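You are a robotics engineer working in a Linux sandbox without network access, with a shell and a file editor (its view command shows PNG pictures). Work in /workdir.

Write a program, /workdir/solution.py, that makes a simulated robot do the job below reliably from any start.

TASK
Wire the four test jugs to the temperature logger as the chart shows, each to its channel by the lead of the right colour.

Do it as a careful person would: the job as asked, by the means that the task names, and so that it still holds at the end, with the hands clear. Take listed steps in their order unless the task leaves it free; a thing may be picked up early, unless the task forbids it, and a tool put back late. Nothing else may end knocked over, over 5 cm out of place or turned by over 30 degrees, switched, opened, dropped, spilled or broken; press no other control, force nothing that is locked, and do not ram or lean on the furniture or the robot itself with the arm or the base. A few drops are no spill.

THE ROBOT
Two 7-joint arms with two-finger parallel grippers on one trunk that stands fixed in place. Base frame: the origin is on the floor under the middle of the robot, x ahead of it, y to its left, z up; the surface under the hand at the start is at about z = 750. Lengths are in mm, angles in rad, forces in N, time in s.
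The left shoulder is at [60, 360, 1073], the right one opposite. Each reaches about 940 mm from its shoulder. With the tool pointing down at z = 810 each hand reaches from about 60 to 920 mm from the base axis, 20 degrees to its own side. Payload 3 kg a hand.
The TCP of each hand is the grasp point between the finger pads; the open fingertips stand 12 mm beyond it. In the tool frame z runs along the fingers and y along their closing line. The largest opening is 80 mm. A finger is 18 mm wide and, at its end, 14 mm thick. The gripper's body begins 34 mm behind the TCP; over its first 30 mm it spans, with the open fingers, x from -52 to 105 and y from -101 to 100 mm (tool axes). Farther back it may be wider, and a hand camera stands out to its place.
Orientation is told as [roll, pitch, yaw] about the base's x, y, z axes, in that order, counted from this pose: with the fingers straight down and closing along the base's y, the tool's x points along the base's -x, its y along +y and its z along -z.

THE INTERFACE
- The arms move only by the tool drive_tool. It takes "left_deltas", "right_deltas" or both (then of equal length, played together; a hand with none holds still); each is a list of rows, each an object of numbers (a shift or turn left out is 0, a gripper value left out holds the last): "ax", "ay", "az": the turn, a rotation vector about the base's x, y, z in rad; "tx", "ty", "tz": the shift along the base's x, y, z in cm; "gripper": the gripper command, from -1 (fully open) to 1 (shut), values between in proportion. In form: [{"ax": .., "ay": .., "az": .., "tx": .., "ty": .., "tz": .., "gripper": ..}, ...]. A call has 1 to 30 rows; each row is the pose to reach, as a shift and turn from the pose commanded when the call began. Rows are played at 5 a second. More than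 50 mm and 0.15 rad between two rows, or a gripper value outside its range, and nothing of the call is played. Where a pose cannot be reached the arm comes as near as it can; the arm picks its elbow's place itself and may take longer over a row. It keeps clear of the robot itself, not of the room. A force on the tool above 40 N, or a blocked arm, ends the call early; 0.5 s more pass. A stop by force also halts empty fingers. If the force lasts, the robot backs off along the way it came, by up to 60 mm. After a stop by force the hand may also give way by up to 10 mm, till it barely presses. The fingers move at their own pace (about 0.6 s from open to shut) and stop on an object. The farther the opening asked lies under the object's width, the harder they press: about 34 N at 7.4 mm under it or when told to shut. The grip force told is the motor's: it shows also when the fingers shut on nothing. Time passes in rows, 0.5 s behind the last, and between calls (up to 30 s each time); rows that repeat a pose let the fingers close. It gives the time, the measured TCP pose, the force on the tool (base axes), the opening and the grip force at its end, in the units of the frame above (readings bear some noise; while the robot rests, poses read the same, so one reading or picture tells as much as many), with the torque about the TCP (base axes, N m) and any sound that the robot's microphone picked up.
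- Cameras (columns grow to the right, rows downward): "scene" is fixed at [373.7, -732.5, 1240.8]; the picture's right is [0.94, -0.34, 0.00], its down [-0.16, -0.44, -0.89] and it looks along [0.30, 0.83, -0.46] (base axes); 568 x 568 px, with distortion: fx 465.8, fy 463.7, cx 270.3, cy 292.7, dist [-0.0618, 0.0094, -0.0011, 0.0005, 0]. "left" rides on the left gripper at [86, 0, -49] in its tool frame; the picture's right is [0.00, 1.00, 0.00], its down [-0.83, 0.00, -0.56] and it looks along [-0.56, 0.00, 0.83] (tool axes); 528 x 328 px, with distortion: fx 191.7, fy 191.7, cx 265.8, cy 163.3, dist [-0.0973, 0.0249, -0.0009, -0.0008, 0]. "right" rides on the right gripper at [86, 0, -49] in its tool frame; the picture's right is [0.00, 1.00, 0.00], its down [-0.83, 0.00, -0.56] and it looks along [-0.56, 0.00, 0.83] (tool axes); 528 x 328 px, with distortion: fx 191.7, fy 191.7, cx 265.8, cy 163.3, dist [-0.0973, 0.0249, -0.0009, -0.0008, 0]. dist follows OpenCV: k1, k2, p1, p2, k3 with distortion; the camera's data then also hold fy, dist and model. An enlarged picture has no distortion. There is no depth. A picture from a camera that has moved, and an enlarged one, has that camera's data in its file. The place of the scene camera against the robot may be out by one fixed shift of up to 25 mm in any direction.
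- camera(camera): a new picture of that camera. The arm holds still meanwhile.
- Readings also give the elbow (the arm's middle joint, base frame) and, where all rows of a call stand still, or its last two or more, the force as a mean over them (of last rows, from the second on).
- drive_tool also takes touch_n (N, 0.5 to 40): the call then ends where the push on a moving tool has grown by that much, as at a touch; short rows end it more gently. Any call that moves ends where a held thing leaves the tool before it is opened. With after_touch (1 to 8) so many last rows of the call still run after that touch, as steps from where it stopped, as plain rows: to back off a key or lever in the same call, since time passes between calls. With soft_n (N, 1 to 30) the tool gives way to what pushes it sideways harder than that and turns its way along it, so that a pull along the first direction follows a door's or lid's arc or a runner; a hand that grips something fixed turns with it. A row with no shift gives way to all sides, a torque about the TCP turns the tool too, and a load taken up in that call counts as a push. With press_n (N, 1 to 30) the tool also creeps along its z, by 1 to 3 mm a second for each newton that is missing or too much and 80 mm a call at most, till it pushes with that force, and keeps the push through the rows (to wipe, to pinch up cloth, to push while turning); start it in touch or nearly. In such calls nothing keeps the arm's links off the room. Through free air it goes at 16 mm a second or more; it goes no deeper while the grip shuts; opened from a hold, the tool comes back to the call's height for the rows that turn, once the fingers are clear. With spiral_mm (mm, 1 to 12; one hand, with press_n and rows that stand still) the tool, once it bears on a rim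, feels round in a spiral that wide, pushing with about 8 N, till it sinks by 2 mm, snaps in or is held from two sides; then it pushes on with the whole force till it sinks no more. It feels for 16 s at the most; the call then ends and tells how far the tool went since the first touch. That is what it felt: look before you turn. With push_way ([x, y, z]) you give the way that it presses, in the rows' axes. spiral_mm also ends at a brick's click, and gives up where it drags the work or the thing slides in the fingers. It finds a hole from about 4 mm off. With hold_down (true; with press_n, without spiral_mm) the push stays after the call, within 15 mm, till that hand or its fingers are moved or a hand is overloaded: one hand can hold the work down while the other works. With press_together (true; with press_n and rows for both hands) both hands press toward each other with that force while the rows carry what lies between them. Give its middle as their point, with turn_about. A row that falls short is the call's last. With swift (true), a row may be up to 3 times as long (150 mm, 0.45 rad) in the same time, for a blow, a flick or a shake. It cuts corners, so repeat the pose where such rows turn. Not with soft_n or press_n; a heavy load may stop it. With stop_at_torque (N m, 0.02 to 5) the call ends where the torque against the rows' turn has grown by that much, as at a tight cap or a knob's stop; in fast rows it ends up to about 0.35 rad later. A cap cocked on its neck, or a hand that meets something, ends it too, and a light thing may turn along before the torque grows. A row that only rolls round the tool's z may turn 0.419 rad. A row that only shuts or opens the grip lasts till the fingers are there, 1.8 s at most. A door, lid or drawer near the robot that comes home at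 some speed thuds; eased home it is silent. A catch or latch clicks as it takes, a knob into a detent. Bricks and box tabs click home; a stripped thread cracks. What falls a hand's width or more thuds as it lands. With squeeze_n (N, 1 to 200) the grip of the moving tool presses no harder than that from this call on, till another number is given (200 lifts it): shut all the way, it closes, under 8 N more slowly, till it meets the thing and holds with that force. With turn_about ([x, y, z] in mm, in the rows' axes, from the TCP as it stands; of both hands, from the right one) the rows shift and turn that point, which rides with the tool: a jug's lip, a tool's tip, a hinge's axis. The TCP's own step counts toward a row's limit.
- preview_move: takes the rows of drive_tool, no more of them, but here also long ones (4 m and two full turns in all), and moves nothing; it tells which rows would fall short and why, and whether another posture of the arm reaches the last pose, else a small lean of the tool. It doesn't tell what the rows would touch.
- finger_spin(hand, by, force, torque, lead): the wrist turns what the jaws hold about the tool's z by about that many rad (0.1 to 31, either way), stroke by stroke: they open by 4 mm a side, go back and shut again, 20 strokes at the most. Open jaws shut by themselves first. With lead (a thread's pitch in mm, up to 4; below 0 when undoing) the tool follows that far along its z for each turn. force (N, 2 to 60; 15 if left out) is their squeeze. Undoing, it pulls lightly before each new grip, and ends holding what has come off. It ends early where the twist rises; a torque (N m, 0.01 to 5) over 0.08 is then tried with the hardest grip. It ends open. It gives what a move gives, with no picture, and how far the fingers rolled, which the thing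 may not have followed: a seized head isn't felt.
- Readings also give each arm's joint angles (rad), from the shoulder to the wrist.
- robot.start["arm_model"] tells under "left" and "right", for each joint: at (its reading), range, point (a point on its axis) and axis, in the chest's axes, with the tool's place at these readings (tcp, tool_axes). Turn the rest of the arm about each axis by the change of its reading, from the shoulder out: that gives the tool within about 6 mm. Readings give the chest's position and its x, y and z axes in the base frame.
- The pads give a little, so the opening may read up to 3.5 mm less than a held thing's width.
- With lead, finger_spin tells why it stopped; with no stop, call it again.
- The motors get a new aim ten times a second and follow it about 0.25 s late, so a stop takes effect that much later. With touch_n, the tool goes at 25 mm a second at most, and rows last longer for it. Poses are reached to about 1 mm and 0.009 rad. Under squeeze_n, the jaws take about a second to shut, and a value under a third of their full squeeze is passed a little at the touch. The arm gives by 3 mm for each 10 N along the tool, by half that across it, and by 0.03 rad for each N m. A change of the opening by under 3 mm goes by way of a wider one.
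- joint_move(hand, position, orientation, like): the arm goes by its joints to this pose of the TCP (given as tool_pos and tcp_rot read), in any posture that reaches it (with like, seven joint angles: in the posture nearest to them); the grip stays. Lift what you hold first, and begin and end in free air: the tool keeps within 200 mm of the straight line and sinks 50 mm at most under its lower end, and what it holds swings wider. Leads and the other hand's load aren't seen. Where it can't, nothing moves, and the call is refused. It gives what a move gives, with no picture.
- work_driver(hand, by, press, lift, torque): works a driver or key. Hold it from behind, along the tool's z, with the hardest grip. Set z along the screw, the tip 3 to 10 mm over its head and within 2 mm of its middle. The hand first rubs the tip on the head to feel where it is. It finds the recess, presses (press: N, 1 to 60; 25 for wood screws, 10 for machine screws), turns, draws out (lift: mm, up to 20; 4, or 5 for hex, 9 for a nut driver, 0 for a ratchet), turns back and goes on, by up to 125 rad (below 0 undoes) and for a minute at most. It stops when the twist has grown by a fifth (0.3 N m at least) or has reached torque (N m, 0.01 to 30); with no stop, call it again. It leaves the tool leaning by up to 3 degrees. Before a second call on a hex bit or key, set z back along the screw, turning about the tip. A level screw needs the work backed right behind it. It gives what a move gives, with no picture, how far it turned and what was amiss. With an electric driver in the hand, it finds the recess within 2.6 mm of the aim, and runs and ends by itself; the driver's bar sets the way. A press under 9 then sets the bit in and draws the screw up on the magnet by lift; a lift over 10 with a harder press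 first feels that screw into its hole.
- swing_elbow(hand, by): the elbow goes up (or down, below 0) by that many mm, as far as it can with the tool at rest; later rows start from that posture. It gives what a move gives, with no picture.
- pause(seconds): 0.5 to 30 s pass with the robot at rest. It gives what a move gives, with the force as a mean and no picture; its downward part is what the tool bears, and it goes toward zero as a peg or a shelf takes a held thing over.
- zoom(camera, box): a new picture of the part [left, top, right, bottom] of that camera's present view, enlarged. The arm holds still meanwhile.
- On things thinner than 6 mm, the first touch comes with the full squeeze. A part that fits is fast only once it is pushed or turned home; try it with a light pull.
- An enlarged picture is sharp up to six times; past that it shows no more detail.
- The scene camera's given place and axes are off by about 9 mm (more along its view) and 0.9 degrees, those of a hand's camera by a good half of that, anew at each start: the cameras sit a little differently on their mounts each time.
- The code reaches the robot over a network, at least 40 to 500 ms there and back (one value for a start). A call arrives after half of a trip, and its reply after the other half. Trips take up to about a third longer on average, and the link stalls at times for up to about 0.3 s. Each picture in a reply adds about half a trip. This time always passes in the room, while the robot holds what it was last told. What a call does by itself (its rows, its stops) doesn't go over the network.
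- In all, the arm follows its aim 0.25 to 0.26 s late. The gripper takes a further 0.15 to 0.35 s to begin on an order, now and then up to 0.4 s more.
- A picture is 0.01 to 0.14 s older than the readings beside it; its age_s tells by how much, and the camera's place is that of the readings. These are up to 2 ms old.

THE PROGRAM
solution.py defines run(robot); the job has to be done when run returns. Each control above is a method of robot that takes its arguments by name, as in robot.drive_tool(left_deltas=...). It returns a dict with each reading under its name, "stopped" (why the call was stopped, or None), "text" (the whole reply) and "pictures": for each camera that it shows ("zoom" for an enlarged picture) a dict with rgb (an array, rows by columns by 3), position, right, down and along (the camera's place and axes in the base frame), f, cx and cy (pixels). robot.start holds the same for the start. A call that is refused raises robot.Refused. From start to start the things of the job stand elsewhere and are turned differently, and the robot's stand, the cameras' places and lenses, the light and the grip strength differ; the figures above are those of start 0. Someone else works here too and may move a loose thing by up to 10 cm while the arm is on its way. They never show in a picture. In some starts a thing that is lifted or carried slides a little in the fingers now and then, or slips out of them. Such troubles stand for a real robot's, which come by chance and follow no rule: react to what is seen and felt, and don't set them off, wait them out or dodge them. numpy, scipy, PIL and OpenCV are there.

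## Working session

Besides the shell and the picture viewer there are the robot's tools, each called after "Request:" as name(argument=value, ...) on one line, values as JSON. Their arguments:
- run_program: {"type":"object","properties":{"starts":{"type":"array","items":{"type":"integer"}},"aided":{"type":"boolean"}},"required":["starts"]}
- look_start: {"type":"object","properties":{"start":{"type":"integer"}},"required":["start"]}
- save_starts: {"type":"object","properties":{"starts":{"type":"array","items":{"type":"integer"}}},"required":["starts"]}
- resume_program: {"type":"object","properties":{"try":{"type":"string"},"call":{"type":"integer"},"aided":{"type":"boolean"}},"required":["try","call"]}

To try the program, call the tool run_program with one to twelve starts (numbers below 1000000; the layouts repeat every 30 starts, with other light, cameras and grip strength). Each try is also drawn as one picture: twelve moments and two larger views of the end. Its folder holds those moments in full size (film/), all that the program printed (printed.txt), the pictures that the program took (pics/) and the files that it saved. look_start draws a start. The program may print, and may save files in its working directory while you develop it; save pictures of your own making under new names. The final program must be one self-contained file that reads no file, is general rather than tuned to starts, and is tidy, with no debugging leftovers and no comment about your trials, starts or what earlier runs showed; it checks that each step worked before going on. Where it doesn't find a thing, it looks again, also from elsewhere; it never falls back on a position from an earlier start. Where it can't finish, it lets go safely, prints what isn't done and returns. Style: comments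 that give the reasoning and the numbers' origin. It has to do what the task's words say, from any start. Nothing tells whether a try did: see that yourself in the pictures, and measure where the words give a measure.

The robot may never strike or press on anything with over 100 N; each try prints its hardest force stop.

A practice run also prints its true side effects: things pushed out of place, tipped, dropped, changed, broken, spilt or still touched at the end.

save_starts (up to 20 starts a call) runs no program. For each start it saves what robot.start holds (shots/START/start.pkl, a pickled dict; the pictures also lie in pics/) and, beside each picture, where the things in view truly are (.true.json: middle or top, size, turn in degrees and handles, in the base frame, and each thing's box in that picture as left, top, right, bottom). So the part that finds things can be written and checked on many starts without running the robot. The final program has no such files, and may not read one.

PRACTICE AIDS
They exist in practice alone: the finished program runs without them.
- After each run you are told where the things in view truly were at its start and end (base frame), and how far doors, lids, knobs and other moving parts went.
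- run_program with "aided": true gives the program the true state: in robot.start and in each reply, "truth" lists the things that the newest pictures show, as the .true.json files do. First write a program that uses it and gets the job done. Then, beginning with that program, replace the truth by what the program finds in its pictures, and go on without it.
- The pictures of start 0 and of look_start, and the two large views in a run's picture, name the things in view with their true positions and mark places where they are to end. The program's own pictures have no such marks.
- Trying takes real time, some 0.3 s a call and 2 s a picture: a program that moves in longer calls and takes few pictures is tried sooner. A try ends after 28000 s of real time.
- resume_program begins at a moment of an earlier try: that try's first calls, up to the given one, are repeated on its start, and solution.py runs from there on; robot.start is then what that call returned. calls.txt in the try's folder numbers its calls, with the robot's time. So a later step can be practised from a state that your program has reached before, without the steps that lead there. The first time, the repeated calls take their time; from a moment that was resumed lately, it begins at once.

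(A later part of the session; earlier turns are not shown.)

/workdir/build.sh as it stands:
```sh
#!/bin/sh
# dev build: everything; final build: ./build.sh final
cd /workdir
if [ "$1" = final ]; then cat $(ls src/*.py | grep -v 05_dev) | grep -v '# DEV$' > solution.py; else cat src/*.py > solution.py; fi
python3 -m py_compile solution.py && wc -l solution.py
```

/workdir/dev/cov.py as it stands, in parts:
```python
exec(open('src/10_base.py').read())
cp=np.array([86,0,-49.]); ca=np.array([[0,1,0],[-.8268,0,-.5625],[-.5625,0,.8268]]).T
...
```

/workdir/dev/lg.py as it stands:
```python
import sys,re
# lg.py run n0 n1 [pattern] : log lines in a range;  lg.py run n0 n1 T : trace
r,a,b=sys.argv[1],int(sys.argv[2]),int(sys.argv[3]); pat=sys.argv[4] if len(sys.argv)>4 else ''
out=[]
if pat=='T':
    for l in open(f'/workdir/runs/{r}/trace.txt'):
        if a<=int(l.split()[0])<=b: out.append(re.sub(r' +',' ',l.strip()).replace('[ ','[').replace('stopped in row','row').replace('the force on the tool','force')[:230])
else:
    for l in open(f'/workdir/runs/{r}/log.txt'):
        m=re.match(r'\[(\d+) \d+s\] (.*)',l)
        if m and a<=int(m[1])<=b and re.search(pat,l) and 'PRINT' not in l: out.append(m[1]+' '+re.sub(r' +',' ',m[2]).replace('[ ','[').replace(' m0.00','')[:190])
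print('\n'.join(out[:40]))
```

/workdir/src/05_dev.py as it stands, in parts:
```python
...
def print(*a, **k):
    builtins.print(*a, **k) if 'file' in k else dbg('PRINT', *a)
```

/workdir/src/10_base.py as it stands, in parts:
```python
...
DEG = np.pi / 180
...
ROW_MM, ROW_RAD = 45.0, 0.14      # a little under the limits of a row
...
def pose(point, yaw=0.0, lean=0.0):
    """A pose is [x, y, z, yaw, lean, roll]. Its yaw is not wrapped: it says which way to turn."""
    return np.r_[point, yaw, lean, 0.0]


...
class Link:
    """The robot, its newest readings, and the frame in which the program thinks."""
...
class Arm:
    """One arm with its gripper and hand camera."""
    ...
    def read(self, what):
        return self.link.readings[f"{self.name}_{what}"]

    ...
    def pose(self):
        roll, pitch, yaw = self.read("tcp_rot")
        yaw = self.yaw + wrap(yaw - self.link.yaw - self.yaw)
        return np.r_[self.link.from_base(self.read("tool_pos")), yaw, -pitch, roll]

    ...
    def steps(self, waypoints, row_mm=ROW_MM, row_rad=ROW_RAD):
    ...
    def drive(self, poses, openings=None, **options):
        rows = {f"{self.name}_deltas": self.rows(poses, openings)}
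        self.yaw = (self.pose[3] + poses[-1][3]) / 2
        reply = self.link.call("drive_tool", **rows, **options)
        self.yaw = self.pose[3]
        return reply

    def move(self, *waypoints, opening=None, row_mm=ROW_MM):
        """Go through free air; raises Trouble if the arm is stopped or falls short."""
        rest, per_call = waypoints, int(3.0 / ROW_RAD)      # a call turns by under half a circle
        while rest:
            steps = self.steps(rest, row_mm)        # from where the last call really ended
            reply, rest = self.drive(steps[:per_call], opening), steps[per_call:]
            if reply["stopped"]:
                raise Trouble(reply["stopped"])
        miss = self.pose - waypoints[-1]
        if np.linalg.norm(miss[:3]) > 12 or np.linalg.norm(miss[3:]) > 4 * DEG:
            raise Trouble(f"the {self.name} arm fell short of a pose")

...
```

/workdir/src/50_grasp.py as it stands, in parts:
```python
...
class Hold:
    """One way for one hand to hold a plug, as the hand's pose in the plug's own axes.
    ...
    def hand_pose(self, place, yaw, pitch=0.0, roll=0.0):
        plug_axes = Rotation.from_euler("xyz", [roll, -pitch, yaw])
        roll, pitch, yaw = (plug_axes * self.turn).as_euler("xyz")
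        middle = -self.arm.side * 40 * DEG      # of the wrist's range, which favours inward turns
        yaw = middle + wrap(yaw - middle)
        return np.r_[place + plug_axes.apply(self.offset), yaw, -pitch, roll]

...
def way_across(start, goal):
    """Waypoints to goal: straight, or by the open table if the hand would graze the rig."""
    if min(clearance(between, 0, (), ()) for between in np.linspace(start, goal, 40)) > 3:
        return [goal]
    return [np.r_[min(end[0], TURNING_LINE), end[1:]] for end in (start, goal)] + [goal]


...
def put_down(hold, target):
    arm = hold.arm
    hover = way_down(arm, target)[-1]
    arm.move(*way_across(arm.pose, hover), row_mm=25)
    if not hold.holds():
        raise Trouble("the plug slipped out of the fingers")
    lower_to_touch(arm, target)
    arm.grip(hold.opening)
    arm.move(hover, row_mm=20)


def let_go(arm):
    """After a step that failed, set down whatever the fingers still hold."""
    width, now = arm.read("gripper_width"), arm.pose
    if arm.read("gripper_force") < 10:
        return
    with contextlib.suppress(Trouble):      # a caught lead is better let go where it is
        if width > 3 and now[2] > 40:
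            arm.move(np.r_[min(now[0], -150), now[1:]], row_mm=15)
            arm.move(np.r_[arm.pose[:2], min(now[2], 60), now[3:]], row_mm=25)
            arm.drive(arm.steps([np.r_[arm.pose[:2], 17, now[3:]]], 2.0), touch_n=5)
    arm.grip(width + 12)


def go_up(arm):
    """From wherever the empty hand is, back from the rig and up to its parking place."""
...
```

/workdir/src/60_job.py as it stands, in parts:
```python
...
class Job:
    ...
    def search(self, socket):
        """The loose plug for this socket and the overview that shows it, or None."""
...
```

Request:
run_program(starts=[1208,2421,2422,2423,2424,2425,2426,2427,2429,2400,2403,2407])

```text
start 1208: the program ran to its end; ended at 803 s after 509 calls; force stops 0; side effects: none; picture: runs/029_start1208/film.png
truly, at the start (base frame, mm): yellow lead middle [461.0, -25.0, 753.0]; yellow plug middle [457.0, 252.0, 757.0], turned 176.0 degrees; yellow plug middle [463.0, -302.0, 757.0], turned 180.0 degrees; white lead middle [566.0, 68.0, 753.0]; white plug middle [574.0, 345.0, 757.0], turned -175.0 degrees; white plug middle [559.0, -208.0, 757.0], turned 176.0 degrees; red lead middle [443.0, 72.0, 753.0]; red plug middle [476.0, 347.0, 757.0], turned 176.0 degrees; red plug middle [410.0, -203.0, 757.0], turned 172.0 degrees; blue lead middle [509.0, -48.0, 753.0]; blue plug middle [518.0, 228.0, 757.0], turned 179.0 degrees; blue plug middle [499.0, -325.0, 757.0], turned 177.0 degrees
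truly, at the end (base frame, mm): yellow lead middle [531.0, 134.0, 859.0]; yellow plug middle [637.0, 300.0, 967.0], turned 92.0 degrees; yellow plug middle [637.0, 25.0, 793.0], turned -92.0 degrees; white lead middle [528.0, 116.0, 830.0]; white plug middle [637.0, 185.0, 967.0], turned -89.0 degrees; white plug middle [637.0, 75.0, 793.0], turned -108.0 degrees; red lead middle [517.0, -92.0, 847.0]; red plug middle [637.0, -75.0, 793.0], turned 89.0 degrees; red plug middle [637.0, -185.0, 967.0], turned -94.0 degrees; blue lead middle [528.0, -168.0, 836.0]; blue plug middle [637.0, -25.0, 793.0], turned 93.0 degrees; blue plug middle [637.0, -300.0, 967.0], turned -90.0 degrees; large steel spring middle [505.0, -570.0, 766.0], turned -90.0 degrees; white pump bellows middle [495.0, -650.0, 770.0], turned -90.0 degrees; marker pen middle [875.0, -440.0, 759.0], turned -70.0 degrees

start 2421: the program ran to its end; ended at 720 s after 445 calls; force stops 0; side effects: none; picture: runs/029_start2421/film.png
truly, at the start (base frame, mm): yellow lead middle [676.0, -102.0, 753.0]; yellow plug middle [681.0, 175.0, 757.0], turned 179.0 degrees; yellow plug middle [668.0, -379.0, 757.0], turned 178.0 degrees; white lead middle [663.0, 44.0, 753.0]; white plug middle [667.0, 321.0, 757.0], turned -174.0 degrees; white plug middle [658.0, -233.0, 757.0], turned 177.0 degrees; red lead middle [531.0, -67.0, 753.0]; red plug middle [548.0, 210.0, 757.0], turned 177.0 degrees; red plug middle [511.0, -343.0, 757.0], turned 175.0 degrees; blue lead middle [587.0, -82.0, 753.0]; blue plug middle [615.0, 194.0, 757.0], turned 175.0 degrees; blue plug middle [557.0, -357.0, 757.0], turned 173.0 degrees
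truly, at the end (base frame, mm): yellow lead middle [623.0, 175.0, 841.0]; yellow plug middle [737.0, 300.0, 967.0], turned 90.0 degrees; yellow plug middle [737.0, 25.0, 793.0], turned -91.0 degrees; white lead middle [611.0, 125.0, 831.0]; white plug middle [737.0, 185.0, 967.0], turned 90.0 degrees; white plug middle [737.0, 75.0, 793.0], turned 97.0 degrees; red lead middle [615.0, -162.0, 829.0]; red plug middle [737.0, -75.0, 793.0], turned 103.0 degrees; red plug middle [737.0, -185.0, 967.0], turned -93.0 degrees; blue lead middle [620.0, -175.0, 842.0]; blue plug middle [737.0, -25.0, 793.0], turned 95.0 degrees; blue plug middle [737.0, -300.0, 967.0], turned -95.0 degrees; large steel spring middle [605.0, -570.0, 766.0], turned -90.0 degrees; white pump bellows middle [595.0, -650.0, 770.0], turned -90.0 degrees; marker pen middle [975.0, -440.0, 759.0], turned -70.0 degrees

start 2422: the program ran to its end; ended at 710 s after 452 calls; force stops 1, the hardest at 40 N; side effects: none; picture: runs/029_start2422/film.png
truly, at the start (base frame, mm): yellow lead middle [520.0, 10.0, 753.0]; yellow plug middle [527.0, 287.0, 757.0], turned 179.0 degrees; yellow plug middle [512.0, -266.0, 757.0], turned 178.0 degrees; white lead middle [631.0, -61.0, 753.0]; white plug middle [630.0, 216.0, 757.0], turned -174.0 degrees; white plug middle [631.0, -338.0, 757.0], turned 178.0 degrees; red lead middle [470.0, 26.0, 753.0]; red plug middle [462.0, 303.0, 757.0], turned -178.0 degrees; red plug middle [477.0, -251.0, 757.0], turned -179.0 degrees; blue lead middle [584.0, 89.0, 753.0]; blue plug middle [588.0, 366.0, 757.0], turned 180.0 degrees; blue plug middle [578.0, -188.0, 757.0], turned 178.0 degrees
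truly, at the end (base frame, mm): yellow lead middle [571.0, 172.0, 843.0]; yellow plug middle [687.0, 300.0, 967.0], turned 90.0 degrees; yellow plug middle [687.0, 25.0, 793.0], turned -101.0 degrees; white lead middle [584.0, 109.0, 828.0]; white plug middle [687.0, 185.0, 967.0], turned -92.0 degrees; white plug middle [687.0, 75.0, 793.0], turned -91.0 degrees; red lead middle [574.0, -175.0, 840.0]; red plug middle [687.0, -75.0, 793.0], turned 117.0 degrees; red plug middle [687.0, -185.0, 967.0], turned -93.0 degrees; blue lead middle [580.0, -185.0, 828.0]; blue plug middle [687.0, -25.0, 793.0], turned -94.0 degrees; blue plug middle [687.0, -300.0, 967.0], turned -116.0 degrees; large steel spring middle [555.0, -570.0, 766.0], turned -90.0 degrees; white pump bellows middle [545.0, -650.0, 770.0], turned -90.0 degrees; marker pen middle [925.0, -440.0, 759.0], turned -70.0 degrees

start 2423: the program ran to its end; ended at 693 s after 468 calls; force stops 1, the hardest at 47 N; side effects: none; picture: runs/029_start2423/film.png
truly, at the start (base frame, mm): yellow lead middle [504.0, 73.0, 753.0]; yellow plug middle [478.0, 349.0, 757.0], turned -174.0 degrees; yellow plug middle [527.0, -203.0, 757.0], turned -176.0 degrees; white lead middle [622.0, -53.0, 753.0]; white plug middle [621.0, 224.0, 757.0], turned -174.0 degrees; white plug middle [621.0, -330.0, 757.0], turned 178.0 degrees; red lead middle [480.0, -86.0, 753.0]; red plug middle [478.0, 191.0, 757.0], turned -179.0 degrees; red plug middle [481.0, -363.0, 757.0], turned 180.0 degrees; blue lead middle [550.0, 12.0, 753.0]; blue plug middle [522.0, 287.0, 757.0], turned -174.0 degrees; blue plug middle [576.0, -264.0, 757.0], turned -175.0 degrees
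truly, at the end (base frame, mm): yellow lead middle [587.0, 75.0, 867.0]; yellow plug middle [687.0, 250.0, 967.0], turned -110.0 degrees; yellow plug middle [687.0, -25.0, 793.0], turned 90.0 degrees; white lead middle [585.0, 24.0, 845.0]; white plug middle [687.0, 135.0, 967.0], turned 89.0 degrees; white plug middle [687.0, 25.0, 793.0], turned -95.0 degrees; red lead middle [544.0, -192.0, 867.0]; red plug middle [687.0, -125.0, 793.0], turned 92.0 degrees; red plug middle [687.0, -235.0, 967.0], turned -91.0 degrees; blue lead middle [581.0, -183.0, 858.0]; blue plug middle [687.0, -75.0, 793.0], turned 91.0 degrees; blue plug middle [687.0, -350.0, 967.0], turned -90.0 degrees; large steel spring middle [555.0, -620.0, 766.0], turned -90.0 degrees; white pump bellows middle [545.0, -700.0, 770.0], turned -90.0 degrees; marker pen middle [925.0, -490.0, 759.0], turned -70.0 degrees

start 2424: the program ran to its end; ended at 875 s after 481 calls; force stops 0; side effects: none; picture: runs/029_start2424/film.png
truly, at the start (base frame, mm): yellow lead middle [479.0, 197.0, 753.0]; yellow plug middle [473.0, 473.0, 757.0], turned -178.0 degrees; yellow plug middle [483.0, -80.0, 757.0], turned -180.0 degrees; white lead middle [574.0, 143.0, 753.0]; white plug middle [585.0, 420.0, 757.0], turned -176.0 degrees; white plug middle [563.0, -133.0, 757.0], turned 176.0 degrees; red lead middle [418.0, 107.0, 753.0]; red plug middle [422.0, 384.0, 757.0], turned 180.0 degrees; red plug middle [413.0, -170.0, 757.0], turned 178.0 degrees; blue lead middle [522.0, 135.0, 753.0]; blue plug middle [516.0, 412.0, 757.0], turned -178.0 degrees; blue plug middle [525.0, -142.0, 757.0], turned -180.0 degrees
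truly, at the end (base frame, mm): yellow lead middle [517.0, 271.0, 846.0]; yellow plug middle [637.0, 400.0, 967.0], turned 92.0 degrees; yellow plug middle [637.0, 125.0, 793.0], turned -92.0 degrees; white lead middle [514.0, 222.0, 830.0]; white plug middle [637.0, 285.0, 967.0], turned 90.0 degrees; white plug middle [637.0, 175.0, 793.0], turned -90.0 degrees; red lead middle [517.0, -61.0, 828.0]; red plug middle [637.0, 25.0, 793.0], turned 93.0 degrees; red plug middle [637.0, -85.0, 967.0], turned -92.0 degrees; blue lead middle [521.0, -67.0, 843.0]; blue plug middle [637.0, 75.0, 793.0], turned 96.0 degrees; blue plug middle [637.0, -200.0, 967.0], turned -90.0 degrees; large steel spring middle [505.0, -470.0, 766.0], turned -90.0 degrees; white pump bellows middle [495.0, -550.0, 770.0], turned -90.0 degrees; marker pen middle [875.0, -340.0, 759.0], turned -70.0 degrees

start 2425: the program ran to its end; ended at 667 s after 431 calls; force stops 1, the hardest at 40 N; side effects: none; picture: runs/029_start2425/film.png
truly, at the start (base frame, mm): yellow lead middle [566.0, -42.0, 753.0]; yellow plug middle [557.0, 235.0, 757.0], turned -178.0 degrees; yellow plug middle [573.0, -318.0, 757.0], turned -179.0 degrees; white lead middle [665.0, -56.0, 753.0]; white plug middle [678.0, 220.0, 757.0], turned -177.0 degrees; white plug middle [650.0, -333.0, 757.0], turned 175.0 degrees; red lead middle [526.0, 58.0, 753.0]; red plug middle [528.0, 335.0, 757.0], turned -180.0 degrees; red plug middle [523.0, -219.0, 757.0], turned 179.0 degrees; blue lead middle [654.0, 38.0, 753.0]; blue plug middle [669.0, 315.0, 757.0], turned 177.0 degrees; blue plug middle [637.0, -238.0, 757.0], turned 176.0 degrees
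truly, at the end (base frame, mm): yellow lead middle [622.0, 176.0, 841.0]; yellow plug middle [737.0, 300.0, 967.0], turned 93.0 degrees; yellow plug middle [737.0, 25.0, 793.0], turned 96.0 degrees; white lead middle [653.0, 97.0, 827.0]; white plug middle [737.0, 185.0, 967.0], turned -90.0 degrees; white plug middle [737.0, 75.0, 793.0], turned -90.0 degrees; red lead middle [607.0, -157.0, 836.0]; red plug middle [737.0, -75.0, 793.0], turned 93.0 degrees; red plug middle [737.0, -185.0, 967.0], turned -92.0 degrees; blue lead middle [631.0, -168.0, 832.0]; blue plug middle [737.0, -25.0, 793.0], turned -91.0 degrees; blue plug middle [737.0, -300.0, 967.0], turned -90.0 degrees; large steel spring middle [605.0, -570.0, 766.0], turned -90.0 degrees; white pump bellows middle [595.0, -650.0, 770.0], turned -90.0 degrees; marker pen middle [975.0, -440.0, 759.0], turned -70.0 degrees

start 2426: the program ran to its end; ended at 658 s after 430 calls; force stops 0; side effects: none; picture: runs/029_start2426/film.png
truly, at the start (base frame, mm): yellow lead middle [570.0, 78.0, 753.0]; yellow plug middle [575.0, 355.0, 757.0], turned 179.0 degrees; yellow plug middle [563.0, -199.0, 757.0], turned 178.0 degrees; white lead middle [661.0, -35.0, 753.0]; white plug middle [666.0, 242.0, 757.0], turned -175.0 degrees; white plug middle [655.0, -312.0, 757.0], turned 177.0 degrees; red lead middle [504.0, -2.0, 753.0]; red plug middle [505.0, 275.0, 757.0], turned -180.0 degrees; red plug middle [501.0, -279.0, 757.0], turned 179.0 degrees; blue lead middle [601.0, -50.0, 753.0]; blue plug middle [627.0, 226.0, 757.0], turned 175.0 degrees; blue plug middle [573.0, -326.0, 757.0], turned 174.0 degrees
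truly, at the end (base frame, mm): yellow lead middle [622.0, 175.0, 841.0]; yellow plug middle [737.0, 300.0, 967.0], turned 95.0 degrees; yellow plug middle [737.0, 25.0, 793.0], turned 91.0 degrees; white lead middle [652.0, 99.0, 828.0]; white plug middle [737.0, 185.0, 967.0], turned -90.0 degrees; white plug middle [737.0, 75.0, 793.0], turned 91.0 degrees; red lead middle [617.0, -161.0, 828.0]; red plug middle [737.0, -75.0, 793.0], turned 90.0 degrees; red plug middle [737.0, -185.0, 967.0], turned -91.0 degrees; blue lead middle [621.0, -168.0, 842.0]; blue plug middle [737.0, -25.0, 793.0], turned 92.0 degrees; blue plug middle [737.0, -300.0, 967.0], turned -90.0 degrees; large steel spring middle [605.0, -570.0, 766.0], turned -90.0 degrees; white pump bellows middle [595.0, -650.0, 770.0], turned -90.0 degrees; marker pen middle [975.0, -440.0, 759.0], turned -70.0 degrees

start 2427: the program ran to its end; ended at 999 s after 561 calls; force stops 2, the hardest at 40 N; side effects: none; picture: runs/029_start2427/film.png
truly, at the start (base frame, mm): yellow lead middle [460.0, -61.0, 753.0]; yellow plug middle [479.0, 215.0, 757.0], turned 180.0 degrees; yellow plug middle [462.0, -337.0, 757.0], turned -179.0 degrees; white lead middle [552.0, -59.0, 753.0]; white plug middle [552.0, 218.0, 757.0], turned -174.0 degrees; white plug middle [552.0, -336.0, 757.0], turned 178.0 degrees; red lead middle [466.0, 46.0, 754.0]; red plug middle [455.0, 321.0, 757.0], turned 3.0 degrees; red plug middle [489.0, -224.0, 757.0], turned -4.0 degrees; blue lead middle [515.0, -50.0, 753.0]; blue plug middle [514.0, 227.0, 757.0], turned -179.0 degrees; blue plug middle [514.0, -327.0, 757.0], turned 179.0 degrees; large steel spring middle [505.0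, -620.0, 766.0], turned -90.0 degrees
truly, at the end (base frame, mm): yellow lead middle [534.0, 88.0, 849.0]; yellow plug middle [637.0, 250.0, 967.0], turned 93.0 degrees; yellow plug middle [637.0, -25.0, 793.0], turned 91.0 degrees; white lead middle [503.0, 89.0, 846.0]; white plug middle [637.0, 135.0, 967.0], turned 90.0 degrees; white plug middle [637.0, 25.0, 793.0], turned 91.0 degrees; red lead middle [517.0, -132.0, 854.0]; red plug middle [637.0, -125.0, 793.0], turned -91.0 degrees; red plug middle [637.0, -235.0, 967.0], turned -99.0 degrees; blue lead middle [526.0, -224.0, 835.0]; blue plug middle [637.0, -75.0, 793.0], turned 92.0 degrees; blue plug middle [637.0, -350.0, 967.0], turned -93.0 degrees; large steel spring middle [505.0, -620.0, 766.0], turned -90.0 degrees; white pump bellows middle [495.0, -700.0, 770.0], turned -90.0 degrees; marker pen middle [875.0, -490.0, 759.0], turned -70.0 degrees

start 2429: the program ran to its end; ended at 914 s after 564 calls; force stops 0; side effects: none; picture: runs/029_start2429/film.png
truly, at the start (base frame, mm): yellow lead middle [612.0, -44.0, 754.0]; yellow plug middle [591.0, 230.0, 757.0], turned 7.0 degrees; yellow plug middle [671.0, -313.0, 757.0], turned 18.0 degrees; white lead middle [657.0, 68.0, 754.0]; white plug middle [645.0, 344.0, 757.0], turned -177.0 degrees; white plug middle [720.0, -195.0, 766.0], turned -166.0 degrees; red lead middle [518.0, 72.0, 753.0]; red plug middle [525.0, 349.0, 757.0], turned 179.0 degrees; red plug middle [510.0, -205.0, 757.0], turned 178.0 degrees; blue lead middle [643.0, -66.0, 754.0]; blue plug middle [692.0, 202.0, 757.0], turned 165.0 degrees; blue plug middle [613.0, -337.0, 757.0], turned 179.0 degrees; large steel spring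 middle [605.0, -520.0, 766.0], turned -90.0 degrees
truly, at the end (base frame, mm): yellow lead middle [644.0, 179.0, 851.0]; yellow plug middle [737.0, 350.0, 967.0], turned 91.0 degrees; yellow plug middle [737.0, 75.0, 793.0], turned 92.0 degrees; white lead middle [613.0, 170.0, 838.0]; white plug middle [737.0, 235.0, 967.0], turned 90.0 degrees; white plug middle [737.0, 125.0, 793.0], turned 91.0 degrees; red lead middle [597.0, -98.0, 854.0]; red plug middle [737.0, -25.0, 793.0], turned 93.0 degrees; red plug middle [737.0, -135.0, 967.0], turned -91.0 degrees; blue lead middle [637.0, -89.0, 847.0]; blue plug middle [737.0, 25.0, 793.0], turned -101.0 degrees; blue plug middle [737.0, -250.0, 967.0], turned -91.0 degrees; large steel spring middle [605.0, -520.0, 766.0], turned -90.0 degrees; white pump bellows middle [595.0, -600.0, 770.0], turned -90.0 degrees; marker pen middle [975.0, -390.0, 759.0], turned -70.0 degrees

start 2400: the program ran to its end; ended at 710 s after 478 calls; force stops 0; side effects: none; picture: runs/029_start2400/film.png
truly, at the start (base frame, mm): yellow lead middle [616.0, 52.0, 753.0]; yellow plug middle [651.0, 327.0, 757.0], turned 173.0 degrees; yellow plug middle [579.0, -223.0, 757.0], turned 172.0 degrees; white lead middle [682.0, 16.0, 753.0]; white plug middle [689.0, 293.0, 757.0], turned -175.0 degrees; white plug middle [675.0, -261.0, 757.0], turned 176.0 degrees; red lead middle [506.0, -26.0, 753.0]; red plug middle [500.0, 251.0, 757.0], turned -178.0 degrees; red plug middle [510.0, -302.0, 757.0], turned -180.0 degrees; blue lead middle [575.0, -42.0, 753.0]; blue plug middle [600.0, 234.0, 757.0], turned 175.0 degrees; blue plug middle [548.0, -317.0, 757.0], turned 174.0 degrees
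truly, at the end (base frame, mm): yellow lead middle [631.0, 122.0, 833.0]; yellow plug middle [737.0, 250.0, 967.0], turned 91.0 degrees; yellow plug middle [737.0, -25.0, 793.0], turned -92.0 degrees; white lead middle [612.0, 77.0, 832.0]; white plug middle [737.0, 135.0, 967.0], turned 90.0 degrees; white plug middle [737.0, 25.0, 793.0], turned 91.0 degrees; red lead middle [614.0, -210.0, 829.0]; red plug middle [737.0, -125.0, 793.0], turned -113.0 degrees; red plug middle [737.0, -235.0, 967.0], turned -93.0 degrees; blue lead middle [619.0, -225.0, 842.0]; blue plug middle [737.0, -75.0, 793.0], turned 92.0 degrees; blue plug middle [737.0, -350.0, 967.0], turned -94.0 degrees; large steel spring middle [605.0, -620.0, 766.0], turned -90.0 degrees; white pump bellows middle [595.0, -700.0, 770.0], turned -90.0 degrees; marker pen middle [975.0, -490.0, 759.0], turned -70.0 degrees

start 2403: the program ran to its end; ended at 821 s after 522 calls; force stops 0; side effects: none; picture: runs/029_start2403/film.png
truly, at the start (base frame, mm): yellow lead middle [575.0, -143.0, 753.0]; yellow plug middle [580.0, 133.0, 757.0], turned 180.0 degrees; yellow plug middle [568.0, -420.0, 757.0], turned 178.0 degrees; white lead middle [559.0, 22.0, 753.0]; white plug middle [555.0, 299.0, 757.0], turned -173.0 degrees; white plug middle [563.0, -255.0, 757.0], turned 179.0 degrees; red lead middle [410.0, -101.0, 753.0]; red plug middle [404.0, 176.0, 757.0], turned -178.0 degrees; red plug middle [414.0, -377.0, 757.0], turned -180.0 degrees; blue lead middle [521.0, 0.0, 753.0]; blue plug middle [514.0, 277.0, 757.0], turned -178.0 degrees; blue plug middle [525.0, -276.0, 757.0], turned -180.0 degrees
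truly, at the end (base frame, mm): yellow lead middle [526.0, 124.0, 839.0]; yellow plug middle [637.0, 250.0, 967.0], turned 89.0 degrees; yellow plug middle [637.0, -25.0, 793.0], turned -92.0 degrees; white lead middle [514.0, 75.0, 831.0]; white plug middle [637.0, 135.0, 967.0], turned 89.0 degrees; white plug middle [637.0, 25.0, 793.0], turned 91.0 degrees; red lead middle [515.0, -211.0, 829.0]; red plug middle [637.0, -125.0, 793.0], turned 92.0 degrees; red plug middle [637.0, -235.0, 967.0], turned -92.0 degrees; blue lead middle [520.0, -225.0, 841.0]; blue plug middle [637.0, -75.0, 793.0], turned 97.0 degrees; blue plug middle [637.0, -350.0, 967.0], turned -100.0 degrees; large steel spring middle [505.0, -620.0, 766.0], turned -90.0 degrees; white pump bellows middle [495.0, -700.0, 770.0], turned -90.0 degrees; marker pen middle [875.0, -490.0, 759.0], turned -70.0 degrees

start 2407: the program ran to its end; ended at 1017 s after 549 calls; force stops 0; side effects: none; picture: runs/029_start2407/film.png
truly, at the start (base frame, mm): yellow lead middle [622.0, -99.0, 755.0]; yellow plug middle [491.0, 132.0, 757.0], turned -130.0 degrees; yellow plug middle [668.0, -370.0, 757.0], turned -173.0 degrees; white lead middle [644.0, -103.0, 753.0]; white plug middle [667.0, 173.0, 757.0], turned -10.0 degrees; white plug middle [621.0, -378.0, 757.0], turned 12.0 degrees; red lead middle [554.0, 99.0, 754.0]; red plug middle [588.0, 373.0, 757.0], turned 177.0 degrees; red plug middle [513.0, -173.0, 757.0], turned 171.0 degrees; blue lead middle [556.0, 1.0, 757.0]; blue plug middle [537.0, 275.0, 757.0], turned -170.0 degrees; blue plug middle [578.0, -271.0, 757.0], turned -161.0 degrees
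truly, at the end (base frame, mm): yellow lead middle [628.0, 137.0, 857.0]; yellow plug middle [737.0, 300.0, 967.0], turned 90.0 degrees; yellow plug middle [737.0, 25.0, 793.0], turned -90.0 degrees; white lead middle [623.0, 100.0, 835.0]; white plug middle [737.0, 185.0, 967.0], turned 91.0 degrees; white plug middle [737.0, 75.0, 793.0], turned 93.0 degrees; red lead middle [629.0, -85.0, 838.0]; red plug middle [737.0, -75.0, 793.0], turned -91.0 degrees; red plug middle [737.0, -185.0, 967.0], turned -120.0 degrees; blue lead middle [619.0, -156.0, 850.0]; blue plug middle [737.0, -25.0, 793.0], turned 92.0 degrees; blue plug middle [737.0, -300.0, 967.0], turned -92.0 degrees; large steel spring middle [605.0, -570.0, 766.0], turned -90.0 degrees; white pump bellows middle [595.0, -650.0, 770.0], turned -90.0 degrees; marker pen middle [975.0, -440.0, 759.0], turned -70.0 degrees
```

```bash
cd /workdir && ./build.sh final; python3 dev/sum.py 029
```

```text
1469 solution.py
1208:  Ale Al Crs Cr 1re 1rs+ 3ls+ 2rn 2rpn 2rs+ 4ls+ Bls Bl Als Al Bl Al Bls+ Crs Cr Drs Dr Cr Dr Crs+ Als+ Drs+ | el 389 
2400:  Crs Cr Dre Dr 1re 1rs+ 2rpe 2rs+ 3le 3le 3ls+ 4le 4ls+ Cr Drs Dr Cr Dr Crs+ Ble Bl Aln Al Bl Al Bls+ Als+ Drs+ | el 439 
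2403:  Crs Cr Drs Dr 2rn 2rs+ 1rp7e 1rs+ 3ln 3ls+ 4ls+ Cr Drs Dr Cr Dr Crs+ Bln Bl Ale Als Al Bln Bl Al Bls+ Als+ Drs+ | el 421 
2407:  Ale Al Ble Bl Crn Cr 1re 1rs@+ 2re 2rs@+ 3le 3ls+ 4le 4le 4le 4le 4ls+ Bl Als Al Bl Al Bls+ Crs Cr Drs Dr Cr Dr Crs+ Als+ Drs+ | el 369 
2421:  Crs Cr 2rn 2rs+ 1re 1rs+ 3ls+ 4ls+ Ble Bl Ale Als Al Bln Bl Al Bls+ Cr Drs Dr Cr Dr Crs+ Als+ Drs+ | el 386 
2422:  Cre Cr Drs Dr 1re 1rs+ 3le 3ls+ 2re 2rs+ 4ls+ Ble Ble Bl Als Al Bl Al Bls+ Cr Dr Cr Dr Crs+ Als+ Drs+ | el 369 HARD 252
2423:  Crs Cr Drs Dr 1re 1rs+ 3ls+ 2r? 2r60e[!177 the right arm fell short of a pose][!180 the right arm fell short of a pose] 2rs+ 4le 4ls+ Ble Bl Als Al Bl Al Bls+ Cr Drs Drs Dr Cr Dr Crs+ Als+ Drs+ | el 398 HARD 178
2424:  Crs Cr 1re 1rs+ 3ls+ 2rpe 2rs+ 4ln 4ln 4ls+ Ble Bl Als Al Bl Al Bls@+ Crs Cr Drn Dr Cr Dr Crs+ Als+ Drs+ | el 368 
2425:  Aln Al Crs Cr 1re 1rs@+ 3le 3ls+ 2rs+ 4le 4ls+ Ble Bl Al Bl Al Bls+ Cr Drs Dr Cr Dr Crs+ Als+ Drs+ | el 362 HARD 121
2426:  Crs Cr 1re 1rs@+ 3le 3ls+ 2re 2rs+ 4le 4ls+ Cr Drs Dr Cr Dr Crs+ Ble Bl Als Al Bl Al Bls+ Drs+ Als+ | el 387 
2427:  Ale Al Cr(w25.4)[!86 the fingers did not close on the plug] CrNn Cre Cr 1re 1rs+ 3le 3ls+ 4le 4ls+ 2rpe 2rNs 2rpe 2rs+ Crn Cr Dr Cr Dr Crs+ Bls Bln Bl Als Al Bl Al Bls+ Drs+ Als+ | el 410 HARD 85 132
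2429:  Als Al 1rT Ble[!101 stopped in row 4 (left hand): the held] 1re 1r Crs Cr 1rs+ 3le 3ls+ 2re 2rNs 2rn[!263 the fingers did not close on the plug] 2rpe 2rs+ 4ln 4ls+ Cr Drs Dr Cr Dr Crs+ Bln Bl Als Al Bl Al Bls+ Drs+ Als+ | el 341 
```

```bash
cd /workdir && python3 dev/lg.py 029_start2422 251 252 T; python3 dev/lg.py 029_start2425 119 122 T;  python3 dev/lg.py 029_start2427 84 85 T; python3 dev/lg.py 029_start2427 131 132 T; echo; python3 dev/lg.py 029_start2423 164 182 'find|place|close' | cut -c1-140; python3 dev/lg.py 029_start2423 174 183 T
```

```text
251 436.3 l [-97.3 146.6 22.5] [8. -5. 0.] F [-1.6, -0.2, 0.2] w 42.9 [0.6 0.6 -0.2 2.1 0.1 0.4 0.4] el 238 {'touch_n': 3.5} ["row 12 (left hand): force changed by as much as was asked; the commanded pose now lies on the row's lin
252 438.5 l [-95.6 147.4 25.3] [8. -5. -0.] F [0.2, 0.9, 4.6] w 32.3 [0.6 0.6 -0.2 2.1 0.2 0.3 0.4] el 240 {'press_n': 4} ['row 6 (left hand): force passed its limit at 40 N (the readings are from after the stop); the commanded po
119 193.5 r [-151.7 -322.2 22.9] [-96. -15. -0.] F [-0.2, 0.7, 0.4] w 26.0 [0.7 0.6 -0.5 2.2 0.1 0.5 1.8] el -242
120 194.3 r [-150.8 -321.9 22.9] [-96. -15. 0.] F [0.2, 0.4, -0.2] w 26.0 [0.7 0.6 -0.5 2.2 0.1 0.5 1.8] el -243
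121 196.8 r [-150. -321.5 14.8] [-96. -15. 0.] F [-0.2, -0.3, 1.6] w 26.2 [0.7 0.6 -0.5 2.2 0.1 0.5 1.8] el -238 {'touch_n': 3.5} ['row 8 (right hand): force passed its limit at 40 N (the readings are from after the stop); the com
122 197.8 r [-150.9 -321.2 15.9] [-96. -15. 0.] F [0.6, 0.3, -0.3] w 26.1 [0.7 0.6 -0.5 2.2 0.1 0.5 1.8] el -240
84 148.8 r [-155.7 -166. 22.4] [-3. -5. 0.] F [-0.5, 0.0, 1.4] w 43.1 [0.2 0.4 0.1 2.5 -0.5 0.1 0.7] el -271 {'touch_n': 3.5} ["row 13 (right hand): force changed by as much as was asked; the commanded pose now lies on the row's l
85 151.1 r [-156.5 -167.1 25.7] [-3. -5. 0.] F [-0.5, -0.8, 1.1] w 25.4 [0.2 0.4 0.1 2.6 -0.5 0.1 0.7] el -273 {'press_n': 4} ['row 6 (right hand): force passed its limit at 40 N (the readings are from after the stop); the command
131 251.8 r [-95.6 -276.5 22.5] [1. -5. 0.] F [-0.3, -0.1, 1.2] w 42.9 [0.1 0.4 0. 2.4 -0. 0.2 0.1] el -300 {'touch_n': 3.5} ["row 14 (right hand): force changed by as much as was asked; the commanded pose now lies on the row's li
132 253.9 r [-94.6 -275.5 23.5] [0. -5. 1.] F [-0.2, -1.0, 2.6] w 33.0 [0. 0.4 0. 2.4 -0. 0.2 0.1] el -299 {'press_n': 4} ['row 6 (right hand): force passed its limit at 40 N (the readings are from after the stop); the commanded p

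166 find channel 2 right None [] true []
169 find channel 2 right 60 [<yellow [-166.1 -79.5 7.7] -63 0.2 m0.52>] true [None]
169 place [-89. -144. 7.5] -40 room 15 pull 95 bend 15 ends [27. 23. -0.]
171 close <yellow [-167.2 -78.9 10.1] -62 5.1 m0.79> true None
174 268.1 r [-174.1 -79.6 22.6] [30. -23. -6.] F [0.1, 0.4, 2.4] w 43.0 [0.8 0.6 -0.3 2.5 -0.2 -0.3 0.2] el -169 {'touch_n': 3.5} ["row 13 (right hand): force changed by as much as was asked; the commanded pose now lies on the row
175 274.8 r [-173.3 -79.6 22.5] [30. -23. -5.] F [0.1, 0.1, 2.8] w 35.4 [0.7 0.6 -0.3 2.5 -0.2 -0.3 0.2] el -168 {'press_n': 4}
176 275.8 r [-188.3 -84.1 57.7] [30. -23. -5.] F [0.3, 1.1, 0.6] w 35.6 [0.8 0.4 -0.3 2.6 -0.2 -0.2 0.2] el -187
177 277.3 r [-102.1 -147.9 59.3] [50. -24. 0.] F [7.5, 27.3, -1.4] w 35.2 [-0.5 0.6 0.6 2.3 -0.7 0. -0.2] el -385
178 278.5 r [-123.9 -137.5 62. ] [50. -25. 0.] F [6.4, 18.7, -0.8] w 35.2 [-0.4 0.6 0.6 2.4 -0.7 -0.1 -0.1] el -367 ['row 4 (right hand): force passed its limit at 47 N (the readings are from after the stop); the commanded pose is
179 281.6 r [-123.2 -130.7 60.7] [51. -26. -0.] F [0.1, -0.3, -0.2] w 47.0 [-0.4 0.6 0.5 2.4 -0.7 -0.1 -0.1] el -362
180 284.1 r [-142.7 -159.3 136.6] [-0. 13. -0.] F [0.0, -0.1, -0.9] w 47.0 [-0.4 0.4 0.7 2.2 -0.2 0.9 0.5] el -334
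181 285.2 r [-141.9 -159.5 135.4] [-0. 13. -0.] F [0.4, 0.0, 0.4] w 47.0 [-0.3 0.3 0.6 2.2 -0.2 0.9 0.4] el -318 {'hand': 'right', 'by': 150}
182 287.1 r [-169.3 -160.2 321.1] [-0. 13. -0.] F [0.2, 0.0, -0.8] w 47.0 [-0.4 -0.1 0.6 2.1 0.1 1.3 0.2] el -281
183 288.9 r [-149.6 -259.8 339.8] [0. 0. 0.] F [-0.3, 0.2, 0.2] w 47.0 [0. -0.2 0.1 2.2 0. 1.1 0.1] el -305 {'hand': 'right', 'position': [545.2043692297894, -309.62926967081154, 1090.6800843892102], 'orientation': [0.0, -0.0, 0.0
```

```bash
cd /workdir && grep " 27[5-9]\.[0-9] s" runs/029_start2423/calls.txt; grep -E "^(177|180) " runs/029_start2423/trace.txt | cut -c130-500; cat > solution.py <<'E'
def run(robot):
    print(robot.start["text"][-600:])
    robot.zoom(camera="scene", box=[130, 100, 480, 450])
    robot.camera(camera="right")
    robot.camera(camera="left")
E
```

```text
200 275.8 s drive_tool
201 277.3 s drive_tool
202 278.5 s drive_tool
```

Request:
resume_program(try="029_start2423", call=201)

```text
start 2423: the program ran to its end; ended at 278 s after 3 calls; force stops 0; side effects: ht yellow lead b is still touched; ht white lead is still touched; picture: runs/030_start2423/film.png
truly, at the start (base frame, mm): yellow lead middle [504.0, 73.0, 753.0]; yellow plug middle [478.0, 349.0, 757.0], turned -174.0 degrees; yellow plug middle [527.0, -203.0, 757.0], turned -176.0 degrees; white lead middle [622.0, -53.0, 753.0]; white plug middle [621.0, 224.0, 757.0], turned -174.0 degrees; white plug middle [621.0, -330.0, 757.0], turned 178.0 degrees; red lead middle [480.0, -86.0, 753.0]; red plug middle [478.0, 191.0, 757.0], turned -179.0 degrees; red plug middle [481.0, -363.0, 757.0], turned 180.0 degrees; blue lead middle [550.0, 12.0, 753.0]; blue plug middle [522.0, 287.0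, 757.0], turned -174.0 degrees; blue plug middle [576.0, -264.0, 757.0], turned -175.0 degrees
truly, at the end (base frame, mm): yellow lead middle [507.0, 42.0, 762.0]; yellow plug middle [483.0, 317.0, 758.0], turned 2.0 degrees; yellow plug middle [606.0, -199.0, 796.0], turned 55.0 degrees; white lead middle [598.0, -92.0, 777.0]; white plug middle [598.0, 67.0, 758.0], turned 2.0 degrees; white plug middle [687.0, 24.0, 793.0], turned -87.0 degrees; red lead middle [487.0, -152.0, 753.0]; red plug middle [479.0, 125.0, 758.0], turned -179.0 degrees; red plug middle [495.0, -429.0, 758.0], turned 179.0 degrees; blue lead middle [557.0, -206.0, 768.0]; blue plug middle [687.0, -75.0, 793.0], turned 92.0 degrees; blue plug middle [563.0, -462.0, 758.0], turned 179.0 degrees; marker pen middle [925.0, -490.0, 759.0], turned -70.0 degrees
0.0
left_joint angles: [0.18, 0.248, 0.009, 1.805, 0.056, 1.398, 0.169]
left_elbow: [212.4, 333.1, 1358.0]
right_tool_pos: [593.1, -197.5, 810.2]
right_tcp_rot: [0.002, -0.415, 0.88]
right_wrist_force: [6.9, 26.8, -1.3]
right_moment: [0.23, -0.12, -0.34]
right_gripper_width: 35.2
right_gripper_force: 25.8
right_joint angles: [-0.497, 0.623, 0.611, 2.327, -0.724, 0.024, -0.185]
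right_elbow: [291.0, -434.8, 1289.8]
right joints allow a turn about the tool's z of: [3.665, -3.84]
chest position: [0.3, 1.0, 1073.3]
chest axes: [[1.0, -0.0001, -0.0002], [0.0001, 1.0, -0.0008], [0.0002, 0.0008, 1.0]]
```

```bash
cd /workdir && ./build.sh final; python3 - <<'E'
import glob
from PIL import Image
f=sorted(glob.glob('/workdir/runs/030_start2423/pics/*.png'))[-3:]; print(f)
a,b,c=[Image.open(x).convert('RGB') for x in f]
W=Image.new('RGB',(656+528,656)); W.paste(a.resize((656,656)),(0,0)); W.paste(b,(656,0)); W.paste(c,(656,328)); W.save('/workdir/v/a.png')
E
```

```text
1469 solution.py
['/workdir/runs/030_start2423/pics/235_zoom.png', '/workdir/runs/030_start2423/pics/236_right.png', '/workdir/runs/030_start2423/pics/237_left.png']
```

View /workdir/v/a.png

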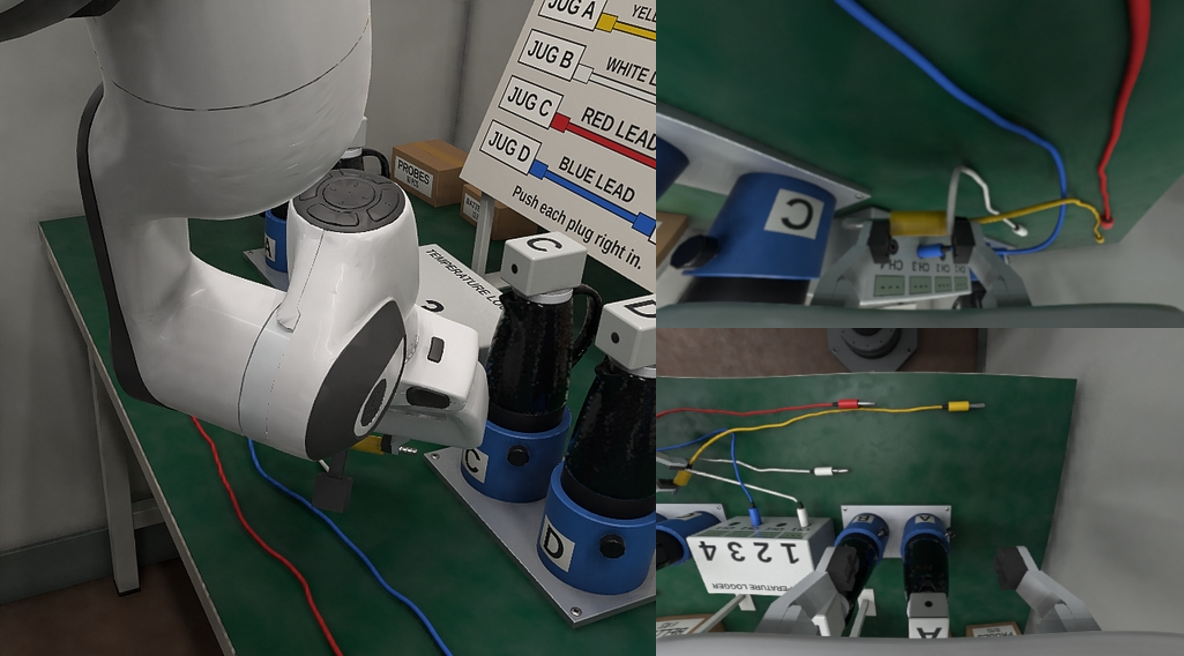

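```bash
cd /workdir && python3 - <<'E'
import glob,re,numpy as np
w=np.array([float(x) for f in glob.glob('/workdir/runs/02*/log.txt') for x in re.findall(r'\] width (\S+)',open(f).read())])
for n,lo,hi in ((6,2,10),(15,10,22),(34,28,40)):
    k=np.sort(w[(w>lo)&(w<hi)]); print(n,len(k),np.percentile(k,[1,50,90,97]).round(1),k[-12:])
p='src/10_base.py'; s=open(p).read()
def rep(old,new):
    global s
    assert s.count(old)==1, old
    s=s.replace(old,new)
rep('def move(self, *waypoints, opening=None, row_mm=ROW_MM):','def move(self, *waypoints, opening=None, row_mm=ROW_MM, **options):')
rep('self.drive(steps[:per_call], opening), steps','self.drive(steps[:per_call], opening, **options), steps')
open(p,'w').write(s)
p='src/50_grasp.py'; s=open(p).read()
rep('''    arm.move(*way_across(arm.pose, hover), row_mm=25)
''','''    # An opening over the plug's width means a cable is pinched too; it must not be pulled taut.
    guard = {"touch_n": 8} if arm.read("gripper_width") > hold.width else {}
    arm.move(*way_across(arm.pose, hover), row_mm=25, **guard)
''')
rep('''now[1:]], row_mm=15)
            arm.move(np.r_[arm.pose[:2], min(now[2], 60), now[3:]], row_mm=25)
''','''now[1:]], row_mm=15, touch_n=8)
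            arm.move(np.r_[arm.pose[:2], min(now[2], 60), now[3:]], row_mm=25, touch_n=8)
''')
open(p,'w').write(s)
E
grep -n "def let_go" -A13 src/50_grasp.py
```

```text
6 84 [4.4 5.1 5.3 5.5] [5.3 5.3 5.3 5.3 5.3 5.3 5.3 5.4 5.5 5.5 5.5 5.5]
15 575 [13.3 13.7 14.  14.1] [14.2 14.2 14.2 14.2 14.2 14.2 14.2 14.2 14.2 14.2 14.2 14.2]
34 263 [32.4 32.9 33.1 33.2] [33.1 33.2 33.2 33.2 33.2 33.2 33.3 33.3 33.3 33.3 33.3 35.4]
190:def let_go(arm):
191-    """After a step that failed, set down whatever the fingers still hold."""
192-    width, now = arm.read("gripper_width"), arm.pose
193-    if arm.read("gripper_force") < 10:
194-        return
195-    with contextlib.suppress(Trouble):      # a caught lead is better let go where it is
196-        if width > 3 and now[2] > 40:
197-            arm.move(np.r_[min(now[0], -150), now[1:]], row_mm=15, touch_n=8)
198-            arm.move(np.r_[arm.pose[:2], min(now[2], 60), now[3:]], row_mm=25, touch_n=8)
199-            arm.drive(arm.steps([np.r_[arm.pose[:2], 17, now[3:]]], 2.0), touch_n=5)
200-    arm.grip(width + 12)
201-
202-
203-def go_up(arm):
```

```bash
cd /workdir && grep origin runs/029_start2423/log.txt && ./build.sh final && python3 - <<'E'
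import re
l=[l for l in open('runs/029_start2423/log.txt') if 'origin' in l][0]
m=re.search(r'origin \[(.*?)\] (\S+)',l); o=[float(x) for x in m[1].split()]
open('solution.py','a').write(f'''

def run(robot):
    link = Link(robot); link.origin, link.yaw = np.array({o}), {m[2]} * DEG
    robot.start["pictures"] = robot.camera(camera="right")["pictures"]
    arm = Arm(link, "right"); hold = Hold(arm, ("ends", 90, 23, 0))
    call = link.call
    def traced(control, **a):
        r = call(control, **a); print(control, arm.pose[:3].round(), arm.read("wrist_force"), arm.read("gripper_width"), bool(r.get("stopped"))); return r
    link.call = traced
    try:
        put_down(hold, hold.hand_pose(np.array([-89., -144, 7.5]), -40 * DEG))
    except Trouble as t:
        print(t)
    let_go(arm); go_up(arm)
''')
E
```

```text
[59 66s] origin [695.28 -49.68 750.68] -0.01753289518209795
1471 solution.py
```

Request:
resume_program(try="029_start2423", call=200)

```text
start 2423: the program ran to its end; ended at 290 s after 8 calls; force stops 0; side effects: none; picture: runs/031_start2423/film.png
truly, at the start (base frame, mm): yellow lead middle [504.0, 73.0, 753.0]; yellow plug middle [478.0, 349.0, 757.0], turned -174.0 degrees; yellow plug middle [527.0, -203.0, 757.0], turned -176.0 degrees; white lead middle [622.0, -53.0, 753.0]; white plug middle [621.0, 224.0, 757.0], turned -174.0 degrees; white plug middle [621.0, -330.0, 757.0], turned 178.0 degrees; red lead middle [480.0, -86.0, 753.0]; red plug middle [478.0, 191.0, 757.0], turned -179.0 degrees; red plug middle [481.0, -363.0, 757.0], turned 180.0 degrees; blue lead middle [550.0, 12.0, 753.0]; blue plug middle [522.0, 287.0, 757.0], turned -174.0 degrees; blue plug middle [576.0, -264.0, 757.0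], turned -175.0 degrees
truly, at the end (base frame, mm): yellow lead middle [496.0, 72.0, 755.0]; yellow plug middle [481.0, 349.0, 758.0], turned -174.0 degrees; yellow plug middle [566.0, -184.0, 759.0], turned -85.0 degrees; white lead middle [579.0, -74.0, 767.0]; white plug middle [586.0, 67.0, 758.0], turned 7.0 degrees; white plug middle [687.0, 25.0, 793.0], turned -91.0 degrees; red lead middle [487.0, -152.0, 753.0]; red plug middle [479.0, 125.0, 758.0], turned -179.0 degrees; red plug middle [495.0, -429.0, 758.0], turned 179.0 degrees; blue lead middle [557.0, -203.0, 762.0]; blue plug middle [687.0, -75.0, 793.0], turned 92.0 degrees; blue plug middle [564.0, -462.0, 758.0], turned -180.0 degrees; large steel spring middle [555.0, -620.0, 766.0], turned -90.0 degrees; white pump bellows middle [545.0, -700.0, 770.0], turned -90.0 degrees; marker pen middle [925.0, -490.0, 759.0], turned -70.0 degrees
drive_tool [-136. -127.   58.] [2.6, 7.1, -0.4] 35.2 True
stopped in row 4 (right hand): the force on the tool changed by as much as was asked; the commanded pose now lies on the row's line, as far along as the tool got
drive_tool [-145. -123.   60.] [3.9, 8.4, -0.3] 35.1 True
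drive_tool [-145. -121.   60.] [0.3, 0.7, -0.4] 47.0 False
drive_tool [-142. -137.  135.] [0.5, -0.5, -1.1] 47.0 False
swing_elbow [-142. -137.  135.] [-0.5, -0.7, 0.1] 47.0 False
drive_tool [-109. -130.  269.] [-0.5, 0.6, 0.4] 47.0 False
drive_tool [ -89. -294.  279.] [-0.1, 0.2, -0.1] 80.0 False
```

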